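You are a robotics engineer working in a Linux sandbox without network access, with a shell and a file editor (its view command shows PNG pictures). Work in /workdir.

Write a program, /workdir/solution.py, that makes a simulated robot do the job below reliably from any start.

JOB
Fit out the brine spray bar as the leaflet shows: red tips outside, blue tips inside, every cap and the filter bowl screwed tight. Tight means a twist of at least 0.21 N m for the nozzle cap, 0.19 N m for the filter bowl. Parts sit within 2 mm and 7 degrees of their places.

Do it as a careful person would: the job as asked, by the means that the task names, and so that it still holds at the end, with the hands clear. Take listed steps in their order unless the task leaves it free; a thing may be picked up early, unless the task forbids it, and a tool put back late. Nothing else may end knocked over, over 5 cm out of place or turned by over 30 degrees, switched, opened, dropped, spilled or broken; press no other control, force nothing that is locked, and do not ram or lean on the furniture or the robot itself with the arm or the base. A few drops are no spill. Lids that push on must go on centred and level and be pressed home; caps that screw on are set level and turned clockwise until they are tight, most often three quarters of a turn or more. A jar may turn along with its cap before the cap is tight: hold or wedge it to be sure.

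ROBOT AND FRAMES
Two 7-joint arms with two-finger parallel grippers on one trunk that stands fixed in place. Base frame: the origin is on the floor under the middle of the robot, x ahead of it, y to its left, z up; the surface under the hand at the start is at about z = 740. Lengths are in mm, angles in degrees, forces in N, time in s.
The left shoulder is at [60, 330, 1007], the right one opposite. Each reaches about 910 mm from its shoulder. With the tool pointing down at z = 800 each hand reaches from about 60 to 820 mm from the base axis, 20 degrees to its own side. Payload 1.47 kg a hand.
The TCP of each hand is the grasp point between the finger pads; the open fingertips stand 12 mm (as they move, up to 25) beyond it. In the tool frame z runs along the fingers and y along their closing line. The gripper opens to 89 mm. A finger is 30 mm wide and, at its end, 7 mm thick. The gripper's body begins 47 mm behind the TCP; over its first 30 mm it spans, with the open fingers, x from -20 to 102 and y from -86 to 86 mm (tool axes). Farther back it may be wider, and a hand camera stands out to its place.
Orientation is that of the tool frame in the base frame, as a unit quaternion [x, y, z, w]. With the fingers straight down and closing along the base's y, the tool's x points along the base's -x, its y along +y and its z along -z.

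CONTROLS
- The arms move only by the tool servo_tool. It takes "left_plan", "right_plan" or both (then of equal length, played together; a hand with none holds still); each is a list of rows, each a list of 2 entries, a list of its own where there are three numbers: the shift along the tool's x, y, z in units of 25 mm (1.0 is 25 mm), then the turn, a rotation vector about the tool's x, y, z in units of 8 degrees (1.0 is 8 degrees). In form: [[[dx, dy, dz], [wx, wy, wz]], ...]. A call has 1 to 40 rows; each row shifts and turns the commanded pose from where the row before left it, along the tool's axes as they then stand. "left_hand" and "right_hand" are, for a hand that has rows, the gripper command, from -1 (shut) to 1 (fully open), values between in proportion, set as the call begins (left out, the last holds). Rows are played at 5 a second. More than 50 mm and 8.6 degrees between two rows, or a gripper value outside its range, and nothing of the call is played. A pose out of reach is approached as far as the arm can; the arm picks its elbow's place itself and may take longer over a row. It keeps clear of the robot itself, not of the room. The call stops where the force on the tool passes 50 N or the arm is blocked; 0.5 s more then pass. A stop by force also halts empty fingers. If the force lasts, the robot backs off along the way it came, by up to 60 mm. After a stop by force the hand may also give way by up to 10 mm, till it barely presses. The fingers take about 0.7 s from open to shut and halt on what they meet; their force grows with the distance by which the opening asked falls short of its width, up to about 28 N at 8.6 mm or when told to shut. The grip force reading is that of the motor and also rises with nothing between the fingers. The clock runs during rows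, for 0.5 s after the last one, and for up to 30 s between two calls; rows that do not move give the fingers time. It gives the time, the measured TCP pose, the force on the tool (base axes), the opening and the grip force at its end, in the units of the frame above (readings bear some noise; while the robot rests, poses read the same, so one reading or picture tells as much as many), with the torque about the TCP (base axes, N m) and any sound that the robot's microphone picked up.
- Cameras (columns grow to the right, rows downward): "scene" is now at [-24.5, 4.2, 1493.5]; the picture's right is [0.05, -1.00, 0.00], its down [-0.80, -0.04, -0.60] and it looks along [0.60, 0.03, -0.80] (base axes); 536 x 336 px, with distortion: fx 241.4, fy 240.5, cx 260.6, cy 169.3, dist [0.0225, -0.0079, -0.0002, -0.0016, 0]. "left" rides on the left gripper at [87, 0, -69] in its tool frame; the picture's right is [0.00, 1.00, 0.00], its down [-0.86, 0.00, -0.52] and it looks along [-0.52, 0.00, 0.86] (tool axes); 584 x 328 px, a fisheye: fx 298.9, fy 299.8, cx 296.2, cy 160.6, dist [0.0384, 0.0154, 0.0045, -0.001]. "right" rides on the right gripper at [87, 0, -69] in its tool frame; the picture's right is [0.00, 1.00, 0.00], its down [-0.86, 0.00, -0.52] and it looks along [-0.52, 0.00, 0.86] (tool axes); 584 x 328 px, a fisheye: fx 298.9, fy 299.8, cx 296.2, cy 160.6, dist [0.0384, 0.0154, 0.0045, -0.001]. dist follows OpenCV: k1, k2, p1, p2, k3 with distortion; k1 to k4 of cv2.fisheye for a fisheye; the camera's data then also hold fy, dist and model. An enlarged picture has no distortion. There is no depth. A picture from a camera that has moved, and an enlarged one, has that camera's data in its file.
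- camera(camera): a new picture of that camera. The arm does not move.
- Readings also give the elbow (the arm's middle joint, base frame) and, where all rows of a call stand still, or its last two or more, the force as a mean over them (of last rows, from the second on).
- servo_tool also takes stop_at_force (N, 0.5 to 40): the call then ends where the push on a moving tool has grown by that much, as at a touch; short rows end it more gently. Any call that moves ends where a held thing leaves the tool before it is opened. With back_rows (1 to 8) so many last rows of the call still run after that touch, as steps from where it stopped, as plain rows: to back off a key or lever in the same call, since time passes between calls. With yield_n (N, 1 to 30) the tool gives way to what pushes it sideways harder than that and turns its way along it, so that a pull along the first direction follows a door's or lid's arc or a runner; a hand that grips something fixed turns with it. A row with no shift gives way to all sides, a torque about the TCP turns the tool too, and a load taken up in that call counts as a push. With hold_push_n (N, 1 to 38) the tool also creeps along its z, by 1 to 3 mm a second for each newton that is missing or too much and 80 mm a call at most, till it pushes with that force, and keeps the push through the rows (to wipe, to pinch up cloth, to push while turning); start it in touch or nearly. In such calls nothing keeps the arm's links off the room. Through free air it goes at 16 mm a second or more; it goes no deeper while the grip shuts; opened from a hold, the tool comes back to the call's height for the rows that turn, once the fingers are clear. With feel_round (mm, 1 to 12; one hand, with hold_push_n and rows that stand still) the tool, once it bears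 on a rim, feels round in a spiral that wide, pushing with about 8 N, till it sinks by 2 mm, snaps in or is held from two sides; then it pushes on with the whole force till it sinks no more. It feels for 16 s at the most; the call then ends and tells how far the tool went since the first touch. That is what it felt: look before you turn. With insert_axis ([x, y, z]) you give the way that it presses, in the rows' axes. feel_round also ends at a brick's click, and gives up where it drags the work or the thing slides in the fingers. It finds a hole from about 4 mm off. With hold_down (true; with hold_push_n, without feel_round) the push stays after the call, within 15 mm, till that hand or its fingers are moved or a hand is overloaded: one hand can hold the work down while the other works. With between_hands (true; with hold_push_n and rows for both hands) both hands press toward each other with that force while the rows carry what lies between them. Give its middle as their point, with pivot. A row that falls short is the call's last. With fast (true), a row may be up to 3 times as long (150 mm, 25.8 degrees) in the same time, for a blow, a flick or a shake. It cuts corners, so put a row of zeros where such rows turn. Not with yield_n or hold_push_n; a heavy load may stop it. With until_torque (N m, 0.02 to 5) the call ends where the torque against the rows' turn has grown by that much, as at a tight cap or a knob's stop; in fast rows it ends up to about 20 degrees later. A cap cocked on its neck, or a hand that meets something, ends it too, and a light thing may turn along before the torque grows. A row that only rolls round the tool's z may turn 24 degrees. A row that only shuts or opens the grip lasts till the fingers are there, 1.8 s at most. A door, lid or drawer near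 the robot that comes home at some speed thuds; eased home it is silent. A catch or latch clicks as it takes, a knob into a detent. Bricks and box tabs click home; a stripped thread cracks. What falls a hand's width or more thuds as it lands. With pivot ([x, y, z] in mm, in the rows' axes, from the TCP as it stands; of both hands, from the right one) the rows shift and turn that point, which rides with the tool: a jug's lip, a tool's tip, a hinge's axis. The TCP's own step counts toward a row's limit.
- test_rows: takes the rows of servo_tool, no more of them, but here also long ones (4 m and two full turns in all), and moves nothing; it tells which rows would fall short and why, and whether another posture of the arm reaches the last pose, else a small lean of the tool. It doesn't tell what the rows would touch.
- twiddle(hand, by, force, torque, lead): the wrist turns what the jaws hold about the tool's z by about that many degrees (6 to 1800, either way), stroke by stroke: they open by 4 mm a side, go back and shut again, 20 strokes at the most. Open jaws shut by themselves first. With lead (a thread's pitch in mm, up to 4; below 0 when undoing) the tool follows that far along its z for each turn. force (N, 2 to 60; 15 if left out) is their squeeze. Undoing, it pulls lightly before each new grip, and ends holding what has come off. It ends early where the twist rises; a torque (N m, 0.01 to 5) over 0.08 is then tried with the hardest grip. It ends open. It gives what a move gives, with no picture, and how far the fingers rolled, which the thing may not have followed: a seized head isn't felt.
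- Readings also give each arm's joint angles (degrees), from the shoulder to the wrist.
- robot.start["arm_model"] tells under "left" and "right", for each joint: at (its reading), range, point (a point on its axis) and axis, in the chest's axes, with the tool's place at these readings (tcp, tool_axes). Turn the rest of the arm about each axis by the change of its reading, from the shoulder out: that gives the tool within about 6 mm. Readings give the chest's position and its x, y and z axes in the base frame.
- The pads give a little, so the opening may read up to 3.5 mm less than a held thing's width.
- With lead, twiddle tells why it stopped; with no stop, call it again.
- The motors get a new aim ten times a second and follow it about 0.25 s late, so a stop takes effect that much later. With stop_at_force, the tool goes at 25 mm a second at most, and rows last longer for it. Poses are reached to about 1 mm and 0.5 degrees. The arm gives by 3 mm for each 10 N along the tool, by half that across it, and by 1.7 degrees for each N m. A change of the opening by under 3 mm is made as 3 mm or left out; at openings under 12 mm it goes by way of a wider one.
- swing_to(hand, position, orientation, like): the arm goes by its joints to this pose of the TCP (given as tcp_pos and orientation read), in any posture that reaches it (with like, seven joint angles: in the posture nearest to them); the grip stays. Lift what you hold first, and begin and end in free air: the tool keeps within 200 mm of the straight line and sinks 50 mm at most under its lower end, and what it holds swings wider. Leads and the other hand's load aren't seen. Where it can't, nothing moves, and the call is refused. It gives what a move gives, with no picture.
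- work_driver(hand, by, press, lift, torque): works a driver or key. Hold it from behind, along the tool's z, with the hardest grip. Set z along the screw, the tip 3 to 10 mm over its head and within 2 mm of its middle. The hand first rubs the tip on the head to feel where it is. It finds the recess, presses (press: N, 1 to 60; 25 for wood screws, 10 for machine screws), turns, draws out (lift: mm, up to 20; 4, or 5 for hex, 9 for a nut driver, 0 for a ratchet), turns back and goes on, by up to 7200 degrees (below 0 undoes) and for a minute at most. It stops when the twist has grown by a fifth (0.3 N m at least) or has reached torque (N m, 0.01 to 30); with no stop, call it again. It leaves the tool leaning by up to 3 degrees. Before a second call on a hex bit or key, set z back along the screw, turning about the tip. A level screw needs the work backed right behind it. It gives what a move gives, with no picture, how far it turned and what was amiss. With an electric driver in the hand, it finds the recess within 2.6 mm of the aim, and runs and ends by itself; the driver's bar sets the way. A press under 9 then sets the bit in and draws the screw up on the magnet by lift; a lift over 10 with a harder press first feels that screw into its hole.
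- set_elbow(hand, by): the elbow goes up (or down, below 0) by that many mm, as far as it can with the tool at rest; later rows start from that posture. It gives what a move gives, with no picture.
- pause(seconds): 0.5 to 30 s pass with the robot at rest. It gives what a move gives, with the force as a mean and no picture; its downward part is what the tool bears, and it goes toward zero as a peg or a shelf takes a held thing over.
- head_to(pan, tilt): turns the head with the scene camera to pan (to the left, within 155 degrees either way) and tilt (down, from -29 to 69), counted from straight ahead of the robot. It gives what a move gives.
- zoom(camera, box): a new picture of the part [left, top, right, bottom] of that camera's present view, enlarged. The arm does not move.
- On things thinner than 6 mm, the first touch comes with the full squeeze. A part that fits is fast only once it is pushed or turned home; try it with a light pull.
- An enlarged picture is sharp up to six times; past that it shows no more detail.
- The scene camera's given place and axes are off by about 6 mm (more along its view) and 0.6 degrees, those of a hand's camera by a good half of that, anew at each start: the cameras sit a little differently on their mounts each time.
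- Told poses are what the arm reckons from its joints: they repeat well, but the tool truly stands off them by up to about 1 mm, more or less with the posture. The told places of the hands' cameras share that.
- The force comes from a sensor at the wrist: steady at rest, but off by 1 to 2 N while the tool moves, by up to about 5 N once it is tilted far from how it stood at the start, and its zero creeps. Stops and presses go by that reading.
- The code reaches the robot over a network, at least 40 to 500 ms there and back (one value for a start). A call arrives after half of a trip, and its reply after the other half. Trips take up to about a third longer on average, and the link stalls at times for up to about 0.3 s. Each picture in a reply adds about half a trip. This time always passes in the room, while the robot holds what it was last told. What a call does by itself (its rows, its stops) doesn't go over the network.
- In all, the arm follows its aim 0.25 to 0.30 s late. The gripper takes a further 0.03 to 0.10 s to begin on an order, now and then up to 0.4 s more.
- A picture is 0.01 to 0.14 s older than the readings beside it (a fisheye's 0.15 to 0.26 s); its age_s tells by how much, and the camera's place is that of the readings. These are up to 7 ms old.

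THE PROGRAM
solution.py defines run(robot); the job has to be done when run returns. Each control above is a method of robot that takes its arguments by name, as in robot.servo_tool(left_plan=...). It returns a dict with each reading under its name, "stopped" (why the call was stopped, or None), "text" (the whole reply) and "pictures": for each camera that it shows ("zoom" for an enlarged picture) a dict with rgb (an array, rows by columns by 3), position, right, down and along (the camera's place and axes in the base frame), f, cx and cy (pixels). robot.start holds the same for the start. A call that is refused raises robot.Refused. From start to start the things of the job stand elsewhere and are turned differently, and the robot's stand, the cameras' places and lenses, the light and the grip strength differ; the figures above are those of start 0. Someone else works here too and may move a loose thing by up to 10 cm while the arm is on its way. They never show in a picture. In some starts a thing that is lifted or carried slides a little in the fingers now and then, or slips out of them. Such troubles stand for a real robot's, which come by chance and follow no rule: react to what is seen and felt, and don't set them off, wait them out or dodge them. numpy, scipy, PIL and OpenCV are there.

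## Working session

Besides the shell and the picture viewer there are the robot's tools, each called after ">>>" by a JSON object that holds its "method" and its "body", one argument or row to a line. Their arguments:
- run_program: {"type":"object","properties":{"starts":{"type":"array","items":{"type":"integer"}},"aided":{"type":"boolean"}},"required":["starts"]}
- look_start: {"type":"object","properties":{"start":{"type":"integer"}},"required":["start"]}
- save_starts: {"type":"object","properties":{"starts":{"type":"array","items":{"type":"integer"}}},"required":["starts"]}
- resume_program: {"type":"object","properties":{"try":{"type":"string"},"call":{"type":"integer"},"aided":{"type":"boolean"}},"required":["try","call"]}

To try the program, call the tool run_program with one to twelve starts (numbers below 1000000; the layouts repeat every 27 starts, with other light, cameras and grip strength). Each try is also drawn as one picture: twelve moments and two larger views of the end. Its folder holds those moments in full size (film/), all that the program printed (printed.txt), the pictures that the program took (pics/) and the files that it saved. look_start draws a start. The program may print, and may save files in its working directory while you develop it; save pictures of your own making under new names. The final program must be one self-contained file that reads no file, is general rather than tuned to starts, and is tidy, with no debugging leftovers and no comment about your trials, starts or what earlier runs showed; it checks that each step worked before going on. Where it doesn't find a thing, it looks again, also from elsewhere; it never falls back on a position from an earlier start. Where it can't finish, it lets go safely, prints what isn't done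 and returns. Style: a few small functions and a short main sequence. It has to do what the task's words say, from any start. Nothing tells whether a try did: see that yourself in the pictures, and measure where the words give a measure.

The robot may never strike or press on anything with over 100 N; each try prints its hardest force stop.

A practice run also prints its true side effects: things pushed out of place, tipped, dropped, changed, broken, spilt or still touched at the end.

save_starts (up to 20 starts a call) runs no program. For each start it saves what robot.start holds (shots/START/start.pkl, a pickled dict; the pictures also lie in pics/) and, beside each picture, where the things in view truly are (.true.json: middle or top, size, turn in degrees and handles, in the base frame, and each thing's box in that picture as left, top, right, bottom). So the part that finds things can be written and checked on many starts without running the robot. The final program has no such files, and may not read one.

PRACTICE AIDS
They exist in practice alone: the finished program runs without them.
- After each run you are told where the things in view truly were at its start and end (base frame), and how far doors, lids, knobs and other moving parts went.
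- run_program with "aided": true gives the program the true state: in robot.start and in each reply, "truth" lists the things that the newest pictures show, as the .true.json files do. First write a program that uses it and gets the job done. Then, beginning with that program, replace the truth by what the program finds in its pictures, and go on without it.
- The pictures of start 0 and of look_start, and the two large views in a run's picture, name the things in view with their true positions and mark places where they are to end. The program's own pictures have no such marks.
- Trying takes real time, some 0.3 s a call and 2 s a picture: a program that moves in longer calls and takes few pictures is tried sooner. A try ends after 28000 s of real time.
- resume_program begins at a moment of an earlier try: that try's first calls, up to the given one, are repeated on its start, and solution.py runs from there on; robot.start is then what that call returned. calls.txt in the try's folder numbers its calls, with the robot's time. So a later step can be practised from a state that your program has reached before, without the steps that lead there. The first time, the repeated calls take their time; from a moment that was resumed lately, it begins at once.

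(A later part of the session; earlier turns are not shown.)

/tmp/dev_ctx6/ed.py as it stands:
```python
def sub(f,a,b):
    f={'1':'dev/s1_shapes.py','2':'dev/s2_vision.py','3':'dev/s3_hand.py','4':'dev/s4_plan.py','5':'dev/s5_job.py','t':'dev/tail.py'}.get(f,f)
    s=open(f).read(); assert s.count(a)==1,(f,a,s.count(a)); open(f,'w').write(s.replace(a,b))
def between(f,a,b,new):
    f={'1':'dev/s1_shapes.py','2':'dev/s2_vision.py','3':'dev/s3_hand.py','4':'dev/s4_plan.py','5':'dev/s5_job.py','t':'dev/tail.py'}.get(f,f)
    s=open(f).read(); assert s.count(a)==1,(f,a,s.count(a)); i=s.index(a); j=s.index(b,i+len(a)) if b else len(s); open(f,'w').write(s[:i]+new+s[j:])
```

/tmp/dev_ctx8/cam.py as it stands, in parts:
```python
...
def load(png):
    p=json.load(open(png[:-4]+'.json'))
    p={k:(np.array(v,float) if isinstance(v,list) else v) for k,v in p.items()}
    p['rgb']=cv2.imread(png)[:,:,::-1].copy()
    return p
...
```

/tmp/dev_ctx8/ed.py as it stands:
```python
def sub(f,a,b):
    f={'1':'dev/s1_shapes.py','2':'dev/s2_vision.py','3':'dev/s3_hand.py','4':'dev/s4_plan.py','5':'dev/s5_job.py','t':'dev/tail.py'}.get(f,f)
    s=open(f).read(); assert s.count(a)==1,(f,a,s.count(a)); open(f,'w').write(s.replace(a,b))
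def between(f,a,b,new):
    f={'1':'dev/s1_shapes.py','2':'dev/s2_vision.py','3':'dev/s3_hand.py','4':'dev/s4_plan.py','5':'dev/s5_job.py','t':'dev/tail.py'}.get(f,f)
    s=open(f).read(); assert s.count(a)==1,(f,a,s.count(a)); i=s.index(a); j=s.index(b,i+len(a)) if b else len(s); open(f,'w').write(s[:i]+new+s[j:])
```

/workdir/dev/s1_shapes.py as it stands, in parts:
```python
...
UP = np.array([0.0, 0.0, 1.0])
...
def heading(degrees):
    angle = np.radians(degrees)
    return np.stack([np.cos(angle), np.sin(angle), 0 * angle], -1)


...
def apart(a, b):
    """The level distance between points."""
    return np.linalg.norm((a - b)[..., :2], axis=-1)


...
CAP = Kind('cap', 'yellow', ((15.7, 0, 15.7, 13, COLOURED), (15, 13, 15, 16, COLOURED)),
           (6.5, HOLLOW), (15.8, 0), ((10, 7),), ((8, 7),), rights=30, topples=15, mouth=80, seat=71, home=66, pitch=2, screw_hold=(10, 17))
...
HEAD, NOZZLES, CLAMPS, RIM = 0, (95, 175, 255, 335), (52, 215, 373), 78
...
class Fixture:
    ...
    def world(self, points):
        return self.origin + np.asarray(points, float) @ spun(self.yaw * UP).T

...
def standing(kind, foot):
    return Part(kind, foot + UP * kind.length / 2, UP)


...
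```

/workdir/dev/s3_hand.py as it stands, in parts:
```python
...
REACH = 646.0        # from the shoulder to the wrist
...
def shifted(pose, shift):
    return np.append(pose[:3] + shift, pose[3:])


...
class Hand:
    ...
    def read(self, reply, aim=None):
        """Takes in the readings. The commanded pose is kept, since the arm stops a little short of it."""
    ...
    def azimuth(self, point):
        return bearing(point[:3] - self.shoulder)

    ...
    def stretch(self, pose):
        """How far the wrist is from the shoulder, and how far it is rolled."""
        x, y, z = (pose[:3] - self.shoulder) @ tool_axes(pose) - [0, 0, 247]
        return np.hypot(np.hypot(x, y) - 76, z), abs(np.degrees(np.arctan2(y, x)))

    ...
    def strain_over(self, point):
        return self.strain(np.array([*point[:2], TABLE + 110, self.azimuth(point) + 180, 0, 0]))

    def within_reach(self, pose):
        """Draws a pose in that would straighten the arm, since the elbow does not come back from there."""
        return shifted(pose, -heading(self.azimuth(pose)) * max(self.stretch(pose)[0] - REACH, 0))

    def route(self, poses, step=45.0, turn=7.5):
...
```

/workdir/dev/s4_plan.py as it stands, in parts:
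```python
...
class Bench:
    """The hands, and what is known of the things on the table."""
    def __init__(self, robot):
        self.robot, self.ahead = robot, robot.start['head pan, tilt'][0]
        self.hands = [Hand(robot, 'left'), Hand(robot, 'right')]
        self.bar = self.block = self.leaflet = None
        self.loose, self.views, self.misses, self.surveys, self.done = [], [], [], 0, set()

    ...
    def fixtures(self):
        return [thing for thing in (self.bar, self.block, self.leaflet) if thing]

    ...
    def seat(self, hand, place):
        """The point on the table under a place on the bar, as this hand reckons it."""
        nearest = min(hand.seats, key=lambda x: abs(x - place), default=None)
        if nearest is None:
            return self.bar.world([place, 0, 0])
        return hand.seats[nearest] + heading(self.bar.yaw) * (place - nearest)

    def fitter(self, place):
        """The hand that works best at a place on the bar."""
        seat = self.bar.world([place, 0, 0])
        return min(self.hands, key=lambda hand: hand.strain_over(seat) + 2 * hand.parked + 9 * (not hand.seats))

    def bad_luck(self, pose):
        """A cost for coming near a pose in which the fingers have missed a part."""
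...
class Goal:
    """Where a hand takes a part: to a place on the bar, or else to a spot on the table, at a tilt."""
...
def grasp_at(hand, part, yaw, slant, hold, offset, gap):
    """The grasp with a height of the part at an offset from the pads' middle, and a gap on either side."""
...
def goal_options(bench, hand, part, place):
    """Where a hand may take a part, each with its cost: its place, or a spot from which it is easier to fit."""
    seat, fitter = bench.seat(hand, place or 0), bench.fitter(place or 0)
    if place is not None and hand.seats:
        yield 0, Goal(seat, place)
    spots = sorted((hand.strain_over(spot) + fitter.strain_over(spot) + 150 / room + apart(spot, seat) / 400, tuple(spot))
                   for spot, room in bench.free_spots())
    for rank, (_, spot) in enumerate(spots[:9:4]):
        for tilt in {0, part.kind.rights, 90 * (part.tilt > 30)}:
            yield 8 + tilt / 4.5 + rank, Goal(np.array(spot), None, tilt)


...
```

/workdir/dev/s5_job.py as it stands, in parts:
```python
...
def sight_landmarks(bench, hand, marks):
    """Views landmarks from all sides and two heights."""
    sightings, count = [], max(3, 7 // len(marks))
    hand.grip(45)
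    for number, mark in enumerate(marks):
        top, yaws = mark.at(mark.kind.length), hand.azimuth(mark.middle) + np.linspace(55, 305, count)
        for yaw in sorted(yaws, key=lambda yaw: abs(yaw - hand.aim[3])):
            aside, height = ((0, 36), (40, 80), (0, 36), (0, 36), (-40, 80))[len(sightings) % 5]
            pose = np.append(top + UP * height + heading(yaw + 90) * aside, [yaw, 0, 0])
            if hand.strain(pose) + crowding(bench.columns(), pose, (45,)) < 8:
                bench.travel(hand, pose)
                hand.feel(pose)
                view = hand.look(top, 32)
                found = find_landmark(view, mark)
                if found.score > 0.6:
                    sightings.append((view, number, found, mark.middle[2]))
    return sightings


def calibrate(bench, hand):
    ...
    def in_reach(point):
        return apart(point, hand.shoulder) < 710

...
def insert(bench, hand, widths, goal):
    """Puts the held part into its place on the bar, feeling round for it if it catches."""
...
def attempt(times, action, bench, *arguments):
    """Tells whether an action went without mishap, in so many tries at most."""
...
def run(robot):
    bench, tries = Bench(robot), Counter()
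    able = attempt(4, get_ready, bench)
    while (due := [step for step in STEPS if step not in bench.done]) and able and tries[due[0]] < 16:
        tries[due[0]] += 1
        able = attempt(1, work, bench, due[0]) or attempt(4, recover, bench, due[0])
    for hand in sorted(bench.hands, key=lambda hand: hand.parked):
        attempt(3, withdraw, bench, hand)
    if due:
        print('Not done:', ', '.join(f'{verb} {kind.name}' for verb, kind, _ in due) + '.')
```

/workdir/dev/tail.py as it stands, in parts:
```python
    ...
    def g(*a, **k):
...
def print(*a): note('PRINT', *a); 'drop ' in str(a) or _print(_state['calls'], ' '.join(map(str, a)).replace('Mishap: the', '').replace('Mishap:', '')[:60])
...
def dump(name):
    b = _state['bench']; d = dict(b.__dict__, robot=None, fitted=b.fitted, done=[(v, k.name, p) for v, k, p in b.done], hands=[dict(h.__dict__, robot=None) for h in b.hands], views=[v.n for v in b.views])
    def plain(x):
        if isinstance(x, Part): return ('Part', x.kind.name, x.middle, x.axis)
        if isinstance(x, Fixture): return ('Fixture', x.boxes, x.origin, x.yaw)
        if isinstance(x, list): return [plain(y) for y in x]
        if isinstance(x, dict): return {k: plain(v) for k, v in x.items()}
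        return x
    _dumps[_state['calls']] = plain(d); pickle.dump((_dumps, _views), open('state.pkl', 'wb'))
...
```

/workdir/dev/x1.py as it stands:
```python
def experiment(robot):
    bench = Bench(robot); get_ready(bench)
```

```bash
cd /workdir; cat runs/036_start35/printed.txt | cut -c1-150; grep -v "^      <" runs/036_start35/log.txt | grep -Ev "detect V|find_landmark" | sed 's/  */ /g; s/\[ /[/g' | cut -c1-260 | head -70
```

```text
583 Not done: fit strainer, fit strainer, fit strainer, fit stra
 0 0 > get_ready 
 0 0 > find_bar 
 3 8 unfold -> None at [257.9 -594. 1049.9 126.8 0.2 0.2] w88.8 F[0.2, 0.0, 0.3] Tz0.01 q[-49, -29, -3, 131, -2, 78, 2] e1288 
 3 8 park right -> None at [257.9 -594. 1049.9 126.8 0.2 0.2] w88.8 F[0.2, 0.0, 0.3] Tz0.01 q[-49, -29, -3, 131, -2, 78, 2] e1288 
 12 31 park left -> None at [240.9 606.3 1051.2 356.7 -0.2 -0.4] w0.0 F[0.0, -0.4, -0.3] Tz0.0 q[-15, -36, -32, 130, -18, 82, 138] e1271 
 18 42 place_fixture -> F[[701.2 114.6] 268.5] 
 18 42 > take_stock 
 20 48 park right -> None at [256.8 -594.2 1050.2 6.7 0. 0.1] w0.0 F[0.4, 0.6, 0.1] Tz0.0 q[-56, -29, 2, 130, 1, 79, 119] e1288 
 28 64 park left -> None at [240.6 606.4 1050.6 326.6 -0.1 -0.1] w0.0 F[-0.3, 0.1, -0.4] Tz-0.01 q[-11, -37, -34, 130, -19, 83, 110] e1268 
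 34 74 place_fixture -> F[[844.3 -130.4] -101.9] 
 34 74 place_fixture -> F[[590.8 119.6] 90.0] 
 34 74 <take_stock -> None 
 34 74 > calibrate right
 41 91 elbow [2, 58, 41, 49, -34, 82, 9] e1127 -> at [711.9 -97.9 896.1 203. 0.2 -0. ] w44.5 F[0.1, -0.1, 0.3] Tz0.0 q[11, 54, 20, 50, -16, 78, 3] e1139
 45 98 elbow [6, 57, 36, 52, -31, 78, -113] e1131 -> at [696.2 -60.8 879.5 327.8 0. -0.1] w44.5 F[0.0, 0.0, 0.1] Tz0.0 q[8, 56, 32, 52, -27, 77, -114] e1133
 69 137 <calibrate -> None [5.13, -1.25, -5.6, -0.04, 0.2, 0.07] {175: array([700. , -54.8, 740. ]), 255: array([699.3, -134.3, 740. ]), 335: array([699.8, -214.9, 740. ])} 
 69 137 > calibrate left
 72 144 park right -> None at [256.6 -593.1 1049.7 246.6 -0.4 0.1] w44.5 F[0.3, 0.4, 0.5] Tz0.0 q[-55, -29, 1, 131, 1, 79, -120] e1288 
 99 198 <calibrate -> None [0.12, 0.82, -0.17, 0.0, 0.02, 0.08] {} 
 99 198 > take_stock 
 99 198 place_fixture -> F[[841.9 -129.4] -101.9] 
 99 198 place_fixture -> F[[591.4 119.1] 90.0] 
 99 198 <take_stock -> None 
 99 198 > work (fit, strainer, 95)
 100 198 choose_grasp <strainer [532.23, 166.88, 754.0] t0.0 b17 s0.82> 95 -> (G[left [532.2 166.9 785.1 79.9 0. 0. ] rel99 (27, 15) held[0. 0. 31.1] c8], Goal[[720.4 300.6] None 0]) (1.2s)
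 101 204 > look_at left [532.2 166.9 785.1 79.9 0. 0. ] <strainer [532.23, 166.88, 754.0] t0.0 b17 s0.82>
 104 208 <look_at -> <strainer [532.99, 168.16, 754.0] t0.0 b78 s0.92> 
 105 208 choose_grasp <strainer [532.99, 168.16, 754.0] t0.0 b78 s0.92> 95 -> (G[left [533. 168.2 785.1 79.9 0. 0. ] rel99 (27, 15) held[0. 0. 31.1] c8], Goal[[720.4 300.6] None 0]) (1.2s)
 105 208 > take G[left [533. 168.2 785.1 79.9 0. 0. ] rel99 (27, 15) held[0. 0. 31.1] c8]
 111 219 refine V111 <strainer [532.99, 168.16, 754.0] t0.0 b78 s0.92> -> <strainer [532.86, 168.49, 754.0] t0.0 b-131 s0.98> 
 111 219 refine V111 <strainer [532.86, 168.49, 754.0] t0.0 b-131 s0.98> -> <strainer [532.87, 168.52, 753.97] t0.0 b-130 s0.98> 
 115 222 settle [532.9 168.5 785.1 79.9 0. 0. ] -> None at [533. 169.1 785.6 79.9 0.3 -0.1] w26.5 F[-0.7, -0.1, 0.2] Tz0.0 q[8, 22, 11, 121, -7, 38, -76] e1259 
 116 224 grip 0 -> None w14.8 gf27.7 
 118 227 > set_down left (27, 15) Goal[[720.4 300.6] None 0]
 121 231 refine V121 <strainer [720.03, 301.31, 793.49] t0.1 b-124 s0.98> -> <strainer [720.14, 301.34, 793.49] t0.2 b-79 s0.95> 
 121 231 examine_load -> None <strainer [0.68, -0.1, 30.71] t179.8 b-132 s0.95>[-0.002, -0.002, -1.0] 
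 124 235 feel [720.4 301.2 790.7 80. -0.1 -0.1] -> False at [719.6 302.2 789.8 79.9 -0.1 -0.2] w14.8 F[-0.6, -0.1, -0.1] Tz0.0 q[-2, 49, 6, 74, -6, 57, -95] e1160 
 125 237 stopped: in row 7 (left hand): the force on the tool changed by as much as w 
 125 237 feel [720.4 301.2 780.7 80. -0.1 -0.1] -> True at [720.4 301.7 784.6 79.9 -0.1 -0.2] w14.8 F[-0.5, 0.2, 0.3] Tz0.0 q[-2, 50, 6, 74, -6, 56, -95] e1157 
 127 240 > look_at left [720.4 301.2 784.7 80. -0.1 -0.1] <strainer [720.48, 301.09, 753.89] t0.1 b-125 s0.95>
 130 243 <look_at -> <strainer [720.33, 300.7, 754.0] t0.0 b-37 s0.92> 
 130 243 > work (fit, strainer, 95)
 131 243 choose_grasp <strainer [720.33, 300.7, 754.0] t0.0 b-37 s0.92> 95 -> (G[left [720.3 300.7 785.1 79.9 0. 0. ] rel82 (27, 15) held[-0. 0. 31.1] c8], Goal[[500.3 240.9] None 0]) 
 132 245 > look_at left [720.3 300.7 785.1 79.9 0. 0. ] <strainer [720.33, 300.7, 754.0] t0.0 b-37 s0.92>
 134 247 <look_at -> <strainer [720.51, 300.69, 754.0] t0.0 b148 s0.93> 
 135 247 choose_grasp <strainer [720.51, 300.69, 754.0] t0.0 b148 s0.93> 95 -> (G[left [720.5 300.7 785.1 79.9 0. 0. ] rel82 (27, 15) held[0. -0. 31.1] c8], Goal[[500.3 240.9] None 0]) 
 135 247 > take G[left [720.5 300.7 785.1 79.9 0. 0. ] rel82 (27, 15) held[0. -0. 31.1] c8]
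 141 257 refine V141 <strainer [720.51, 300.69, 754.0] t0.0 b148 s0.93> -> <strainer [720.51, 301.25, 753.99] t0.1 b-111 s0.98> 
 141 257 refine V141 <strainer [720.51, 301.25, 753.99] t0.1 b-111 s0.98> -> <strainer [720.54, 301.4, 753.81] t0.1 b-111 s0.98> 
 145 260 settle [720.5 301.2 785.1 79.9 0. 0. ] -> None at [720.3 300.8 784.9 79.9 -0. 0.3] w27.2 F[-0.7, 0.0, 0.5] Tz0.0 q[-2, 50, 7, 74, -6, 56, -95] e1157 
 146 262 grip 0 -> None w14.8 gf28.0 
 148 265 > set_down left (27, 15) Goal[[500.3 240.9] None 0]
 151 269 refine V151 <strainer [500.55, 240.63, 794.49] t0.1 b-110 s0.98> -> <strainer [500.8, 241.24, 794.49] t0.3 b-42 s0.96> 
 151 269 examine_load -> None <strainer [-0.8, -0.04, 31.01] t179.7 b-68 s0.96>[0.002, -0.005, -1.0] 
 154 273 feel [499.9 240.3 791. 70. -0.3 0.1] -> False at [499.9 239.4 791.6 70.2 0. 0. ] w14.8 F[-0.2, 0.4, 0.0] Tz0.0 q[-2, 14, 13, 133, -6, 34, -94] e1280 
 155 275 stopped: in row 7 (left hand): the force on the tool changed by as much as w 
 155 275 feel [499.9 240.3 781. 70. -0.3 0.1] -> True at [500. 239. 784.9 70.2 0. 0. ] w14.8 F[-0.4, 0.6, 0.3] Tz0.0 q[-1, 15, 13, 133, -6, 33, -94] e1277 
 157 278 > look_at left [499.9 240.3 785. 70. -0.3 0.1] <strainer [500.3, 239.74, 753.89] t0.3 b-42 s0.96>
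 160 281 <look_at -> <strainer [500.26, 239.06, 754.0] t0.0 b121 s0.93> 
 160 281 > work (fit, strainer, 95)
 161 281 choose_grasp <strainer [500.26, 239.06, 754.0] t0.0 b121 s0.93> 95 -> (G[left [500.3 239.1 785.1 69.9 0. 0. ] rel82 (27, 15) held[0. -0. 31.1] c8], Goal[[720.4 300.6] None 0]) 
 162 284 > look_at left [500.3 239.1 785.1 69.9 0. 0. ] <strainer [500.26, 239.06, 754.0] t0.0 b121 s0.93>
 164 285 <look_at -> <strainer [500.2, 239.09, 754.0] t0.0 b59 s0.92> 
 165 285 choose_grasp <strainer [500.2, 239.09, 754.0] t0.0 b59 s0.92> 95 -> (G[left [500.2 239.1 785.1 69.9 0. 0. ] rel82 (27, 15) held[0. 0. 31.1] c8], Goal[[720.4 300.6] None 0]) 
 165 285 > take G[left [500.2 239.1 785.1 69.9 0. 0. ] rel82 (27, 15) held[0. 0. 31.1] c8]
 171 296 refine V171 <strainer [500.2, 239.09, 754.0] t0.0 b59 s0.92> -> <strainer [500.3, 238.95, 753.97] t0.1 b-111 s0.97> 
 171 296 refine V171 <strainer [500.3, 238.95, 753.97] t0.1 b-111 s0.97> -> <strainer [500.44, 239.34, 753.49] t0.1 b-110 s0.97> 
 175 300 settle [500.3 239. 785. 69.9 0. 0. ] -> None at [500.6 239. 785. 69.6 0.2 0.1] w27.2 F[-0.3, 0.5, 0.2] Tz-0.01 q[-2, 15, 13, 133, -6, 33, -94] e1277 
 176 301 grip 0 -> None w14.8 gf27.8 
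 178 304 > set_down left (27, 15) Goal[[720.4 300.6] None 0]
```

```bash
cd /workdir; python3 - <<'E'
import json,glob,pickle,numpy as np
for s in range(20):
    b=None
    for f in sorted(glob.glob(f'shots/{s}/pics/*.true.json')):
        d=json.load(open(f))
        for t in (d if isinstance(d,list) else d.get('things',[])):
            if t['name']=='strainer block': b=t['centre']
    st=pickle.load(open(f'shots/{s}/start.pkl','rb'))
    if b:
        h=np.array([b[0]+110,b[1]]); far=[min(np.hypot(h[0]-60,h[1]-u-y) for y in(330,-330)) for u in (0,95,175,255,335)]
        print(s,h,np.round(far),st['head pan, tilt'],st['chest position'])
    else: print(s,None)
E
```

```text
0 [600. 120.] [579. 620. 606. 574. 552.] [3.1, 53.1] [0.1, -0.0, 1006.9]
1 [600. 170.] [563. 597. 630. 593. 565.] [2.1, 52.6] [0.1, -0.0, 1006.9]
2 [650. 120.] [626. 664. 651. 621. 601.] [-1.7, 50.5] [0.1, -0.1, 1007.0]
3 [600.  70.] [599. 620. 585. 559. 544.] [-11.9, 53.4] [-0.2, 0.1, 1007.0]
4 [450.  20.] [498. 466. 427. 401. 390.] [-3.6, 61.5] [-0.0, -0.1, 1007.1]
5 [650. 120.] [626. 664. 651. 621. 601.] [1.8, 51.6] [0.0, -0.1, 1006.9]
6 [700. 120.] [674. 709. 697. 669. 650.] [1.3, 49.0] [0.0, 0.1, 1007.0]
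7 [600.  70.] [599. 620. 585. 559. 544.] [-7.5, 54.3] [0.1, 0.0, 1007.2]
8 [700. 120.] [674. 709. 697. 669. 650.] [-2.5, 40.3] [-0.0, -0.1, 1006.8]
9 [650. 120.] [626. 664. 651. 621. 601.] [2.7, 52.6] [0.0, -0.0, 1007.0]
10 [450. 220.] [405. 441. 483. 489. 445.] [8.0, 59.7] [-0.0, 0.1, 1007.0]
11 [550. 170.] [515. 552. 588. 548. 517.] [6.7, 56.2] [-0.2, -0.1, 1006.9]
12 None
13 [550. 220.] [502. 531. 567. 572. 535.] [4.5, 53.9] [0.0, 0.1, 1007.0]
14 [650.  70.] [645. 664. 631. 608. 594.] [3.0, 52.7] [0.0, 0.0, 1007.0]
15 [600. 120.] [579. 620. 606. 574. 552.] [8.9, 54.1] [-0.0, -0.3, 1007.0]
16 [700. 220.] [649. 672. 701. 705. 675.] [4.7, 49.1] [0.0, 0.1, 1007.1]
17 [550.  70.] [555. 577. 539. 511. 494.] [-2.2, 57.2] [-0.0, 0.0, 1007.0]
18 [600.  70.] [599. 620. 585. 559. 544.] [-4.3, 54.4] [-0.0, 0.1, 1006.9]
19 [500. 170.] [468. 509. 547. 504. 470.] [-2.7, 58.7] [0.1, 0.1, 1007.0]
```

```bash
cd /workdir; export OMP_NUM_THREADS=1; python3 - <<'E'
import sys; sys.path.insert(0,'dev')
from ed import *
sub('3','''    def within_reach(self, pose):
        """Draws a pose in that would straighten the arm, since the elbow does not come back from there."""
        return shifted(pose, -heading(self.azimuth(pose)) * max(self.stretch(pose)[0] - REACH, 0))
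''','''    def within_reach(self, pose, spare=0):
        """Draws a pose in that would straighten the arm, since the elbow does not come back from there."""
        return shifted(pose, -heading(self.azimuth(pose)) * max(self.stretch(pose)[0] + spare - REACH, 0))
''')
sub('5',"pose = np.append(top + UP * height + heading(yaw + 90) * aside, [yaw, 0, 0])","pose = hand.within_reach(np.append(top + UP * height + heading(yaw + 90) * aside, [yaw, 0, 0]), 6)")
sub('5',"return apart(point, hand.shoulder) < 710","return apart(point, hand.shoulder) < 728")
sub('4',"""        seat = self.bar.world([place, 0, 0])
        return min(self.hands, key=lambda hand: hand.strain_over(seat) + 2 * hand.parked + 9 * (not hand.seats))
""","""        seat = self.bar.world([place, 0, 0])
        return min(self.hands, key=lambda hand: (hand.strain_over(seat) + 2 * hand.parked + 9 * (not hand.seats),
                                                 apart(seat, hand.shoulder)))
""")
sub('4',"""    if place is not None and hand.seats:
        yield 0, Goal(seat, place)
""","""    if place is not None and (hand.seats or hand is fitter):
        yield -2 * bench.tries['fit', part.kind, place], Goal(seat, place)
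""")
sub('4',"""self.loose, self.views, self.misses, self.surveys, self.done = [], [], [], 0, set()""","""self.loose, self.views, self.misses, self.surveys = [], [], [], 0
        self.done, self.tries = set(), Counter()""")
sub('5',"""    bench, tries = Bench(robot), Counter()
""","""    bench = Bench(robot)
""")
sub('5',"""and able and tries[due[0]] < 16:
        tries[due[0]] += 1
        able = attempt(1, work, bench, due[0]) or attempt(4, recover, bench, due[0])
""","""and able and bench.tries[due[0]] < 16:
        able = attempt(1, work, bench, due[0]) or attempt(4, recover, bench, due[0])
        bench.tries[due[0]] += 1
""")
sub('t',"d = dict(b.__dict__, robot=None, fitted","d = dict(b.__dict__, robot=None, tries=None, fitted")
E
cat dev/t8.py; cat dev/xr.py
```

```text
import sys; sys.path.insert(0,'dev')
from lib import *
from truths import things
class FV:
    def evidence(s,c): return np.ones((4,4),np.float32)
    def project(s,p): return np.ones(p.shape[:-1]+(2,))
class FR:
    Refused=KeyError
    def __init__(s,n): s.start=pickle.load(open(f'/workdir/shots/{n}/start.pkl','rb'))
    def test_rows(s,**k): return {'text':''}
def bench_of(n):
    b=Bench(FR(n)); T=things(n)+[dict(name='strainer block',centre=[0,0,0],yaw=0)]; blk=[t for t in T if t['name']=='strainer block'][0]; yaw=blk['yaw']; c=raised(blk['centre'],TABLE)
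    if heading(yaw+90)@c<0: yaw+=180
    b.block=Fixture(BLOCK,c,yaw); b.bar=Fixture(BAR,c+110*heading(yaw+90),yaw); b.leaflet=Fixture(LEAFLET,b.bar.world([140,135+60*(n in (13,16)),0]),yaw); b.views=[FV()]
    for t in T:
        if t['name'] in NAMES:
            k=NAMES[t['name']]; tl=np.radians(t['tilt']); b.loose.append(Part(k,np.array(t['centre']),heading(t['yaw']+BOWL_TURN)*np.sin(tl)+UP*np.cos(tl)))
    for h in b.hands:
        h.mount[:]=.01; h.seats={x:b.bar.world([x,0,0]) for x in NOZZLES if apart(b.bar.world([x,0,0]),h.shoulder)<710}; h.parked=True
    b.park=lambda h: setattr(h,'parked',True)
    return b
def restore(r,n):
    s=r.state(n); b=Bench(FR(r.start%27))
    for k in 'bar block leaflet loose'.split(): setattr(b,k,s[k])
    b.done={('fit',p.kind,round((p.middle-b.bar.origin)@heading(b.bar.yaw))) for p in s['fitted']}
    b.views=[FV()]; b.misses=list(s.get('misses',[]))
    for h,d in zip(b.hands,s['hands']):
        for k in 'mount seats pose aim width joints parked held'.split(): setattr(h,k,d[k])
    b.park=lambda h: setattr(h,'parked',True)
    return b
BOWL_TURN=0
if __name__=='__main__':
  for n in map(int,sys.argv[1:]):
    b=bench_of(n)
    if not b.block.origin[0]: print(n,'no block'); continue
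    out=[]; t0=time.time()
    for verb,kind,place in STEPS:
        if verb=='tighten': continue
        ps=[p for p in b.loose if p.kind is kind]
        if not ps: continue
        part=min(ps,key=lambda p:p.middle@heading(b.bar.yaw)); s=kind.name[:2]
        for _ in range(4):
            if place is None and part.tilt<1: break
            try: g,goal=choose_grasp(b,part,place)
            except TypeError:
                s+='!NO'+str(((part.middle-b.bar.origin)@spun(b.bar.yaw*UP))[:2].round()); break
            if g.pose[4:].any() or abs(g.held.middle[0])>1: s+=f'(r{g.pose[4]:.0f}l{g.pose[5]:.0f},x{g.held.middle[0]:.0f})'
            if g.total>12: s+=f'[{g.total:.0f}]'
            if goal.place is not None: break
            pose=setting(g.hand,g.held,g.widths,goal,b.columns(without=part))[1]; b.loose.remove(part); part=g.held.moved(tool_axes(pose),pose[:3])
            if part.tilt<45: part=standing(kind,raised(part.at(0),TABLE))
            else: part=Part(kind,raised(part.middle,TABLE+kind.lying[0]),heading(bearing(part.axis))*np.cos(np.radians(kind.lying[1]))+UP*np.sin(np.radians(kind.lying[1])))
            b.loose.append(part); s+='>' if part.tilt<1 else '_'
        out.append(s)
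        if place is not None: b.loose.remove(part); b.done.add((verb,kind,place))
    print(n,' '.join(out),f'{time.time()-t0:.0f}s',flush=True)

import base64
_s, _arm = pickle.loads(base64.b64decode('gASVnxkAAAAAAAB9lCiMBXJvYm90lE6MBWFoZWFklEdAIAAAAAAAAIwFaGFuZHOUXZQofZQoaAFOjARzaWRllIwEbGVmdJSMBHNpZ26USwGMCHNob3VsZGVylIwWbnVtcHkuX2NvcmUubXVsdGlhcnJheZSMDF9yZWNvbnN0cnVjdJSTlIwFbnVtcHmUjAduZGFycmF5lJOUSwCFlEMBYpSHlFKUKEsBSwOFlGgNjAVkdHlwZZSTlIwCZjiUiYiHlFKUKEsDjAE8lE5OTkr/////Sv////9LAHSUYolDGAAAAAAAAE5AmpmZmZmhdEAAAAAAAHiPQJR0lGKMBW1vdW50lGgMaA9LAIWUaBGHlFKUKEsBSwaFlGgZiUMwEDg98oLlCcAKEidxmCD2v5ASF3iOawLAwsOYQOyXwT/HL7egYD6/P/L6I0HzJMS/lHSUYowEaGVsZJROjAVzZWF0c5R9lChLX2gMaA9LAIWUaBGHlFKUKEsBSwOFlGgZiUMYYTjXAsEjfEAJPxJoTztfQAAAAAAAIIdAlHSUYkuvaAxoD0sAhZRoEYeUUpQoSwFLA4WUaBmJQxgXD1xPqCF8QEMdwSeJaEZAAAAAAAAgh0CUdJRiS/9oDGgPSwCFlGgRh5RSlChLAUsDhZRoGYlDGLTvbPZLInxA1qddA7SBQcAAAAAAACCHQJR0lGJNTwFoDGgPSwCFlGgRh5RSlChLAUsDhZRoGYlDGBDgfgrrIXxAGQw8MG3AXMAAAAAAACCHQJR0lGJ1jAZwYXJrZWSUiYwGam9pbnRzlF2UKEdASDMzMzMzM0dANOZmZmZmZkfAI8zMzMzMzUdAWjmZmZmZmkdAEZmZmZmZmkdAS0zMzMzMzUdAQhmZmZmZmmWMBHBvc2WUaAxoD0sAhZRoEYeUUpQoSwFLBoWUaBmJQzBmZmZmZk5+QM3MzMzMTDXAZmZmZmZ+i0D0TGsWVXFmQAAA4Ib6CT4/AEjU779Vvb+UdJRijANhaW2UaAxoD0sAhZRoEYeUUpQoSwFLBoWUaBmJQzAzMzMzM1t+QCC9iRXFKTXAqccmLrqAi0D0TGsWVXlmQAAAAAAAAAAAAAAAAAAAAACUdJRijAV3aWR0aJRHQDQZmZmZmZqMBXR3aXN0lEcAAAAAAAAAAIwDZXlllGgMaA9LAIWUaBGHlFKUKEsBSwOFlGgZiUMYl5mZmZmZVUAAAAAAAADgP5GZmZmZWVHAlHSUYowIZXllX2F4ZXOUaAxoD0sAhZRoEYeUUpQoSwFLA0sDhpRoGYlDSPp+arx0k1g/AAAAAAAA8D8mQxzr4jYqP4z9ZffkYeu/x7q4jQbwVj9wGw3gLZDgv3AbDeAtkOC/x7q4jQbwRj+M/WX35GHrP5R0lGKMAWaUR0ByrmZmZmZmjAZjZW50cmWUaAxoD0sAhZRoEYeUUpQoSwFLAoWUaBmJQxAzMzMzM4NyQDMzMzMzE2RAlHSUYowEc2l6ZZRoDGgPSwCFlGgRh5RSlChLAUsChZRoFowCaTiUiYiHlFKUKEsDaBpOTk5K/////0r/////SwB0lGKJQxBIAgAAAAAAAEgBAAAAAAAAlHSUYnV9lChoAU5oBowFcmlnaHSUaAhK/////2gJaAxoD0sAhZRoEYeUUpQoSwFLA4WUaBmJQxgAAAAAAABOQGZmZmZmnnTAAAAAAAB4j0CUdJRiaB5oDGgPSwCFlGgRh5RSlChLAUsGhZRoGYlDMDg9EQF0/sw//Tm7rtdq9L8Rz8mIRYIAwILF0LdNAc2/EanL/pcNx79CevIPRrfOv5R0lGJoJU5oJn2UKEtfaAxoD0sAhZRoEYeUUpQoSwFLA4WUaBmJQxiXZbkaJxJ8QLC2iEiQQl9AAAAAAAAgh0CUdJRiS69oDGgPSwCFlGgRh5RSlChLAUsDhZRoGYlDGK7Vr2CUDnxAte2drJyPRkAAAAAAACCHQJR0lGJL/2gMaA9LAIWUaBGHlFKUKEsBSwOFlGgZiUMYTdYvpLYSfEDoef/8lGxBwAAAAAAAIIdAlHSUYk1PAWgMaA9LAIWUaBGHlFKUKEsBSwOFlGgZiUMYdRJ3JnETfEB2UIX2hMNcwAAAAAAAIIdAlHSUYnVoQIhoQV2UKEdAPWZmZmZmZkfATBmZmZmZmkfAR/MzMzMzM0dAX8zMzMzMzUfAQwzMzMzMzU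dAWAzMzMzMzUfASQzMzMzMzWVoQ2gMaA9LAIWUaBGHlFKUKEsBSwaFlGgZiUMwAAAAAADQcUCamZmZmdmBwDMzMzMzZ5BAcwtXZ9rea0AAMHVXaZCwvwBQxDz4B8M/lHSUYmhKaAxoD0sAhZRoEYeUUpQoSwFLBoWUaBmJQzCooBeL89BxQDTJI0n52YHAAAAAAABokEDS0MWp9N9rQAAAAAAAAAAAAAAAAAAAAACUdJRiaFFHAAAAAAAAAABoUkc/hHrhR64Ue2hTaAxoD0sAhZRoEYeUUpQoSwFLA4WUaBmJQxgPNIYVIo9VQM6eVyQu6us/84Pq1l47UcCUdJRiaFpoDGgPSwCFlGgRh5RSlChLAUsDSwOGlGgZiUNIPS+vvrdLVT+GN7/SBADwP1FN/riSaxs/EFocwItd6791Bq+genlTP7pceLkBluC/kvsljdeW4L/MMYMLgXc+Pxr1ncCCXes/lHSUYmhhR0ByrmZmZmZmaGJoDGgPSwCFlGgRh5RSlChLAUsChZRoGYlDEDMzMzMzg3JAMzMzMzMTZECUdJRiaGloDGgPSwCFlGgRh5RSlChLAUsChZRocIlDEEgCAAAAAAAASAEAAAAAAACUdJRidWWMA2JhcpQojAdGaXh0dXJllF2UKChKyf///0rl////Svr///9LBksbSyl0lChLG02BAUfAKQAAAAAAAEdAKQAAAAAAAEsVSy90lChNfAFNjAFK8f///0sPSxNLMXSUKErl////SxtK5f///0sbSwBLMnSUKErq////SxZK6v///0sWSzJLP3SUKEtSS2xK7////0sRSxFLM3SUKEtUS2pK9f///0sLSzNLTnSUKEuiS7xK7////0sRSxFLM3SUKEukS7pK9f///0sLSzNLTnSUKEvyTQwBSu////9LEUsRSzN0lChL9E0KAUr1////SwtLM0tOdJQoTUIBTVwBSu////9LEUsRSzN0lChNRAFNWgFK9f///0sLSzNLTnSUKEstSztK7v///0sSSwBLNHSUKEsrSz1K1v///0sqSwBLBnSUKEvQS95K7v///0sSSwBLNHSUKEvOS+BK1v///0sqSwBLBnSUKE1uAU18AUru////SxJLAEs0dJQoTWwBTX4BStb///9LKksASwZ0lGVoDGgPSwCFlGgRh5RSlChLAUsDhZRoGYlDGHXJaKmkGXxAiTAyxG9/a0AAAAAAACCHQJR0lGJoCowGc2NhbGFylJOUaBaMAmY4lImIh5RSlChLA2gaTk5OSv////9K/////0sAdJRiQwhglNoXjX9WwJSGlFKUdJSMBWJsb2NrlChowV2UKEql////S1tK6f///0sXSwBLE3SUYWgMaA9LAIWUaBGHlFKUKEsBSwOFlGgZiUMYb1873u9RdUDcfo3Gb39rQAAAAAAAIIdAlHSUYmjdaOBDCAAAAAAAgFZAlIaUUpR0lIwHbGVhZmxldJQoaMFdlCgoSin///9L10fACAAAAAAAAEvISwBLD3SUKEop////S9dHQBIAAAAAAABLyEsPSx50lChKKf///0vXR0AoAAAAAAAAS8hLHkstdJQoSin///9L10dAM4AAAAAAAEvISy1LPHSUKEop////S9dHQDsAAAAAAABLyEs8S1p0lChKKf///0vXR0BFAAAAAAAAS8hLWkt4dJQoSin///9L10dATIAAAAAAAEvIS3hLlnSUKEop////S9dHQFIAAAAAAABLyEuWS7R0lChKKf///0vXR0BVwAAAAAAAS8hLtEvSdJQoSin///9L10dAWYAAAAAAAEvIS9JL8HSUKEop////S9dHQF1AAAAAAABLyEvwTQ4BdJRlaAxoD0sAhZRoEYeUUpQoSwFLA4WUaBmJQxi4rx3v94iCQEASKJcDCSfAAAAAAAAgh0CUdJRiaN1o4EMI1g5IcMvJVMCUhpRSlHSUjAVsb29zZZRdlCgojARQYXJ0lIwLZmlsdGVyIGJvd2yUaAxoD0sAhZRoEYeUUpQoSwFLA4WUaBmJQxjTUeijRa9zQIgxKONnkE9AVjN7tzPrh0CUdJRiaAxoD0sAhZRoEYeUUpQoSwFLA4WUaBmJQxg7ZvrojuvvP3X0MynDlYS/hGi9LL/jsb+UdJRidJQoagwBAACMCHN0cmFpbmVylGgMaA9LAIWUaBGHlFKUKEsBSwOFlGgZiUMY03vhtdWffUAWpiZZJSo1wN5QeBIzU4dAlHSUYmgMaA9LAIWUaBGHlFKUKEsBSwOFlGgZiUMYaznA/Cdr4798/uR6AUjpP6lUM+/2TrY/lHSUYnSUKGoMAQAAjANjYXCUaAxoD0sAhZRoEYeUUpQoSwFLA4WUaBmJQxiEDyojw8NtQO6mzZp+dmRAnI0X4v5fh0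CUdJRiaAxoD0sAhZRoEYeUUpQoSwFLA4WUaBmJQxgRxFL194oVPyjtchZezgm/smqJ/f//7z+UdJRidJQoagwBAABqKQEAAGgMaA9LAIWUaBGHlFKUKEsBSwOFlGgZiUMYRNIzgpcObUDt14hyUhd4QO9bZq3/X4dAlHSUYmgMaA9LAIWUaBGHlFKUKEsBSwOFlGgZiUMY5dW7CYoDAT/KTm68NT8ev7TBJPz//+8/lHSUYnSUKGoMAQAAaikBAABoDGgPSwCFlGgRh5RSlChLAUsDhZRoGYlDGLrdaTXc2XdAjp65HAnLR8CXhedZAGCHQJR0lGJoDGgPSwCFlGgRh5RSlChLAUsDhZRoGYlDGCjFiTAqBAE/VAeeyRYaLD8AvmDz///vP5R0lGJ0lChqDAEAAIwIYmx1ZSB0aXCUaAxoD0sAhZRoEYeUUpQoSwFLA4WUaBmJQxgDHaZzbN1zQO4XW9a23VPAvI+RewFoh0CUdJRiaAxoD0sAhZRoEYeUUpQoSwFLA4WUaBmJQxgkeeMseI8fP2dGUSRy9SQ/19s+9f//7z+UdJRidJQoagwBAABqUQEAAGgMaA9LAIWUaBGHlFKUKEsBSwOFlGgZiUMYJ3LZsN2qeUAaTifPCENZwKzmpIYAaIdAlHSUYmgMaA9LAIWUaBGHlFKUKEsBSwOFlGgZiUMYMwUm4rsx4z776Sr2K+giP1hbZPr//+8/lHSUYnSUKGoMAQAAaikBAABoDGgPSwCFlGgRh5RSlChLAUsDhZRoGYlDGKVbmlymmoBAmc7LJM/XdMCX7LRv/F+HQJR0lGJoDGgPSwCFlGgRh5RSlChLAUsDhZRoGYlDGEXHqFLZDQm/kw4o3Nl5FT/12pX9///vP5R0lGJ0lChqDAEAAIwHcmVkIHRpcJRoDGgPSwCFlGgRh5RSlChLAUsDhZRoGYlDGFWtP/0EeHRAY/V+wPojbMBgcOyfAGiHQJR0lGJoDGgPSwCFlGgRh5RSlChLAUsDhZRoGYlDGAUMwJTcvvY+0tzsL838/T46dqf////vP5R0lGJ0lChqDAEAAGp5AQAAaAxoD0sAhZRoEYeUUpQoSwFLA4WUaBmJQxg98PcQFAZ8QF1+nfoEhnXAoQugaQBoh0CUdJRiaAxoD0sAhZRoEYeUUpQoSwFLA4WUaBmJQxgVwS7LAHz5PtdPHwGIKR8/DlMM/P//7z+UdJRidJQoagwBAACMDWZpbHRlciBzY3JlZW6UaAxoD0sAhZRoEYeUUpQoSwFLA4WUaBmJQxg4vK0zhs9/QNP9fPaxD0RAN9z4sPyDh0CUdJRiaAxoD0sAhZRoEYeUUpQoSwFLA4WUaBmJQxgM7c1uDI7vP7yOG0p0RsU/bxkUhd17Lz+UdJRidJRljAZmaXR0ZWSUXZQoKGoMAQAAahsBAABoDGgPSwCFlGgRh5RSlChLAUsDhZRoGYlDGGAX3UrUGXxAFZFgi98+X0AAAAAAABCJQJR0lGJoDGgPSwCFlGgRh5RSlChLAUsDhZRoGYlDGAAAAAAAAAAAAAAAAAAAAAAAAAAAAADwP5R0lGJ0lChqDAEAAGobAQAAaAxoD0sAhZRoEYeUUpQoSwFLA4WUaBmJQxgZIwln/Bl8QKgvyBu/fUZAAAAAAAAQiUCUdJRiaqwBAAB0lChqDAEAAGobAQAAaAxoD0sAhZRoEYeUUpQoSwFLA4WUaBmJQxjSLjWDJBp8QNjCMN9AgkHAAAAAAAAQiUCUdJRiaqwBAAB0lGWMBXZpZXdzlF2UKE1JAU1MAU1RAU1UAU16AU19AU2DAU2GAWWMBm1pc3Nlc5RdlIwHc3VydmV5c5RLBHV9lCiMBGxlZnSUfZQojAJhdJRdlChHQErHrhR64UhHwD6AAAAAAABHwETPXCj1wo9HQF+ij1wo9cNHwDQo9cKPXClHQFN+FHrhR65HwGPvrhR64UhljAVyYW5nZZRdlChdlChHwGXgAAAAAABHQGXgAAAAAABlXZQoR8BdAAAAAAAAR0BdgAAAAAAAZV2UKEfAZeAAAAAAAEdAZeAAAAAAAGVdlChHwAgAAAAAAABHQGagAAAAAABlXZQoR8Bl4AAAAAAAR0Bl4AAAAAAAZV2UKEfAV8AAAAAAAEdAZkAAAAAAAGVdlChHwGXgAAAAAABHQGXgAAAAAABlZYwFcG9pbnSUXZQoXZQoR0BOAAAAAAAAR0B0oAAAAAAARwAAAAAAAAAAZV2UKEdATgAAAAAAAEdAdKAAAAAAAEcAAAAAAAAAAGVdlChHwDxMzMzMzM1HQHwZmZmZmZpHQG+QAAAAAABlXZQoR0AzzMzMzMzNR0B7sZmZmZmaR0BxBmZmZmZmZV2UKEdAdlGZmZmZmkdAdZgAAAAAAEdAcQ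MzMzMzM2VdlChHQHZRmZmZmZpHQHWYAAAAAABHQHEDMzMzMzNlXZQoR0B6xmZmZmZmR0Bz7mZmZmZmR0Bl6ZmZmZmaZWWMBGF4aXOUXZQoXZQoRwAAAAAAAAAARwAAAAAAAAAAR7/wAAAAAAAAZV2UKEc/6b52yLQ5WEc/4wE6kqMFU0cAAAAAAAAAAGVdlChHP9NKIznA6+5Hv9ohllK9PDZHv+uSOinHeadlXZQoRz/Qvg3tKIznRz/s8NhE0BOpR7/Vkwvg3tKJZV2UKEe/7VCw8nuy/0c/1euFHrhR7Ec/yqZML4N7SmVdlChHP9ZprULDye9HP+35ckdFOO9HAAAAAAAAAABlXZQoR78zqSowVTJhRz8aNuLrHEMtRz/wAAAAAAAAZWWMBnNsaWRlc5RdlCiJiYmJiYmJZYwDdGNwlF2UKEdAesZmZmZmZkdAc+5mZmZmZkdAOYAAAAAAAGWMCXRvb2xfYXhlc5RdlChdlChHv/AAAAAAAABHvxo24uscQy1HvzOpKjBVMmFlXZQoR78aNuLrHEMtRz/wAAAAAAAAR78aNuLrHEMtZV2UKEc/M6kqMFUyYUe/Gjbi6xxDLUe/8AAAAAAAAGVldYwFcmlnaHSUfZQoascBAABdlChHQEeFHrhR64VHwCGKPXCj1wpHwDIzMzMzMzNHQF2yj1wo9cNHwAb1wo9cKPZHQFFnCj1wo9dHwGLCPXCj1wplaskBAABdlChdlChHwGXgAAAAAABHQGXgAAAAAABlXZQoR8BdAAAAAAAAR0BdgAAAAAAAZV2UKEfAZeAAAAAAAEdAZeAAAAAAAGVdlChHwAgAAAAAAABHQGagAAAAAABlXZQoR8Bl4AAAAAAAR0Bl4AAAAAAAZV2UKEfAV8AAAAAAAEdAZkAAAAAAAGVdlChHwGXgAAAAAABHQGXgAAAAAABlZWrSAQAAXZQoXZQoR0BOAAAAAAAAR8B0oAAAAAAARwAAAAAAAAAAZV2UKEdATgAAAAAAAEfAdKAAAAAAAEcAAAAAAAAAAGVdlChHQD2ZmZmZmZpHwHarMzMzMzNHQHIZmZmZmZplXZQoR0BSxmZmZmZmR8B1HMzMzMzNR0BykzMzMzMzZV2UKEdAd6TMzMzMzUfAZNzMzMzMzUdAb0ZmZmZmZmVdlChHQHekzMzMzM1HwGTczMzMzM1HQG9GZmZmZmZlXZQoR0B7wAAAAAAAR8BgHMzMzMzNR0BjIzMzMzMzZWVq2wEAAF2UKF2UKEcAAAAAAAAAAEcAAAAAAAAAAEc/8AAAAAAAAGVdlChHv+dq59Vmz0JHP+XO2RaHKwJHAAAAAAAAAABlXZQoR7+6mTC+De0pR7+8kdFOO802Rz/voCdSVGCqZV2UKEe/3wb2lEZzgkc/6/IS13MY/Ec/qF8G9pRGdGVdlChHP+n0h/y5I6NHP94JAt4A0bdHv9ZXp4bCJoFlXZQoR7/gBOpKjBVNRz/rs9B8hLXdRz9G8AaNuLrHZV2UKEe/UGJN0vGp/Ec/M6kqMFUyYUe/8AAAAAAAAGVlauQBAABdlCiJiYmJiYmJZWrmAQAAXZQoR0B7vmZmZmZmR8BgGZmZmZmaR0AKZmZmZmZmZWroAQAAXZQoXZQoR7/wAAAAAAAAR79fIS13MY/FRz9QYk3S8an8ZV2UKEe/XyEtdzGPxUc/8AAAAAAAAEc/M6kqMFUyYWVdlChHv1BiTdLxqfxHPzOpKjBVMmFHv/AAAAAAAABlZXV1hpQu'))
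def _un(x):
    if isinstance(x, tuple) and x and isinstance(x[0], str): return Part({k.name: k for k in KINDS}[x[1]], x[2], x[3], 0.8) if x[0] == 'Part' else Fixture(*x[1:])
    return [_un(y) for y in x] if isinstance(x, list) else x
def get_ready(b):
    for k in 'bar block leaflet loose surveys'.split(): setattr(b, k, _un(_s[k]))
    for h, d in zip(b.hands, _s['hands']):
        h.mount[:], h.seats, h.eye, h.eye_axes = d['mount'], d['seats'], d['eye'], d['eye_axes']
    KN = {k.name: k for k in KINDS}
    if 'done' in _s: b.done = {(v, KN[k], p) for v, k, p in _s['done']}
    else:
        b.done = {(v, p.kind, round((p.middle - b.bar.origin) @ heading(b.bar.yaw))) for p in _un(_s['fitted']) for v in ('fit', 'tighten')[:1 + (p.kind.pitch > 0)]}
    recover(b, [s for s in STEPS if s not in b.done][0])
def experiment(robot):
    r = robot.pause(seconds=0.5); pics = {k: robot.camera(camera=k)['pictures'][k] for k in ('left', 'right')}
    robot.start = dict(r, arm_model=_arm, pictures=pics); _state['last'] = robot.start
    _run(robot)
```

```bash
cd /workdir; export OMP_NUM_THREADS=1; sed -i 's/h.shoulder)<710}/h.shoulder)<728}/' dev/t8.py; cat > /tmp/far.py <<'E'
import sys; sys.path.insert(0,'dev')
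import t8
src=open('dev/t8.py').read()
exec(src[:src.index("if __name__")])
_b=bench_of
DY=float(sys.argv[1]); DX=float(sys.argv[2])
def bench_of(n):
    b=_b(n); d=np.array([DX,DY,0])
    for f in b.fixtures(): f.origin=f.origin+d
    for p in b.loose: p.middle=p.middle+d
    for h in b.hands: h.seats={x:b.bar.world([x,0,0]) for x in NOZZLES if apart(b.bar.world([x,0,0]),h.shoulder)<728}
    for x in NOZZLES:
        h=b.fitter(x); part=standing(CAP,b.seat(h,x)+UP*CAP.seat); g=grasp_at(h,part,h.azimuth(part.middle)+200,(0,0),CAP.screw_hold,0,5); print(x,h.side,round(h.stretch(g.pose)[0],1),end='; ')
    print(); return b
sys.argv=sys.argv[2:]
exec(src[src.index("if __name__"):])
E
(timeout 550 python3 /tmp/far.py 50 0 6 8 > /tmp/o1.txt 2>&1 &); timeout 550 python3 /tmp/far.py 0 0 8 16; sleep 20; cat /tmp/o1.txt
```

```text
95 left 636.5; 175 right 624.6; 255 right 597.2; 335 right 578.5; 
8 st st(r0l30,x-0)[13]> st st re(r0l12,x-1) re bl(r0l12,x-1) bl ca(r0l-12,x6) ca(r0l12,x-6) ca ca fi(r0l-30,x-9)> fi fi 19s
95 left 599.9; 175 left 628.3; 255 right 632.5; 335 right 603.2; 
16 st st(r0l-12,x-3) st(r0l12,x-3) st re(r0l0,x-6) re bl(r0l-12,x1) bl ca ca(r0l-12,x6) ca(r0l30,x-10) ca fi(r0l0,x-19)[33]_(r0l-30,x-9)> fi(r0l0,x6) fi 23s
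95 left 616.7; 175 right 645.5; 255 right 613.2; 335 right 589.1; 
6 st st(r0l12,x3) st(r0l-12,x-3) st re(r0l12,x-1) re bl(r0l12,x-1) ca ca(r0l12,x-6) ca ca fi(r0l52,x7)> fi(r0l-22,x4) fi 21s
95 left 616.6; 175 right 645.7; 255 right 613.3; 335 right 589.1; 
8 st st(r0l30,x-0)[13]>(r0l12,x3) st st re(r0l12,x-1) re bl(r0l12,x5) bl ca ca(r0l12,x-6) ca ca fi(r0l-30,x-9)> fi fi 22s
```

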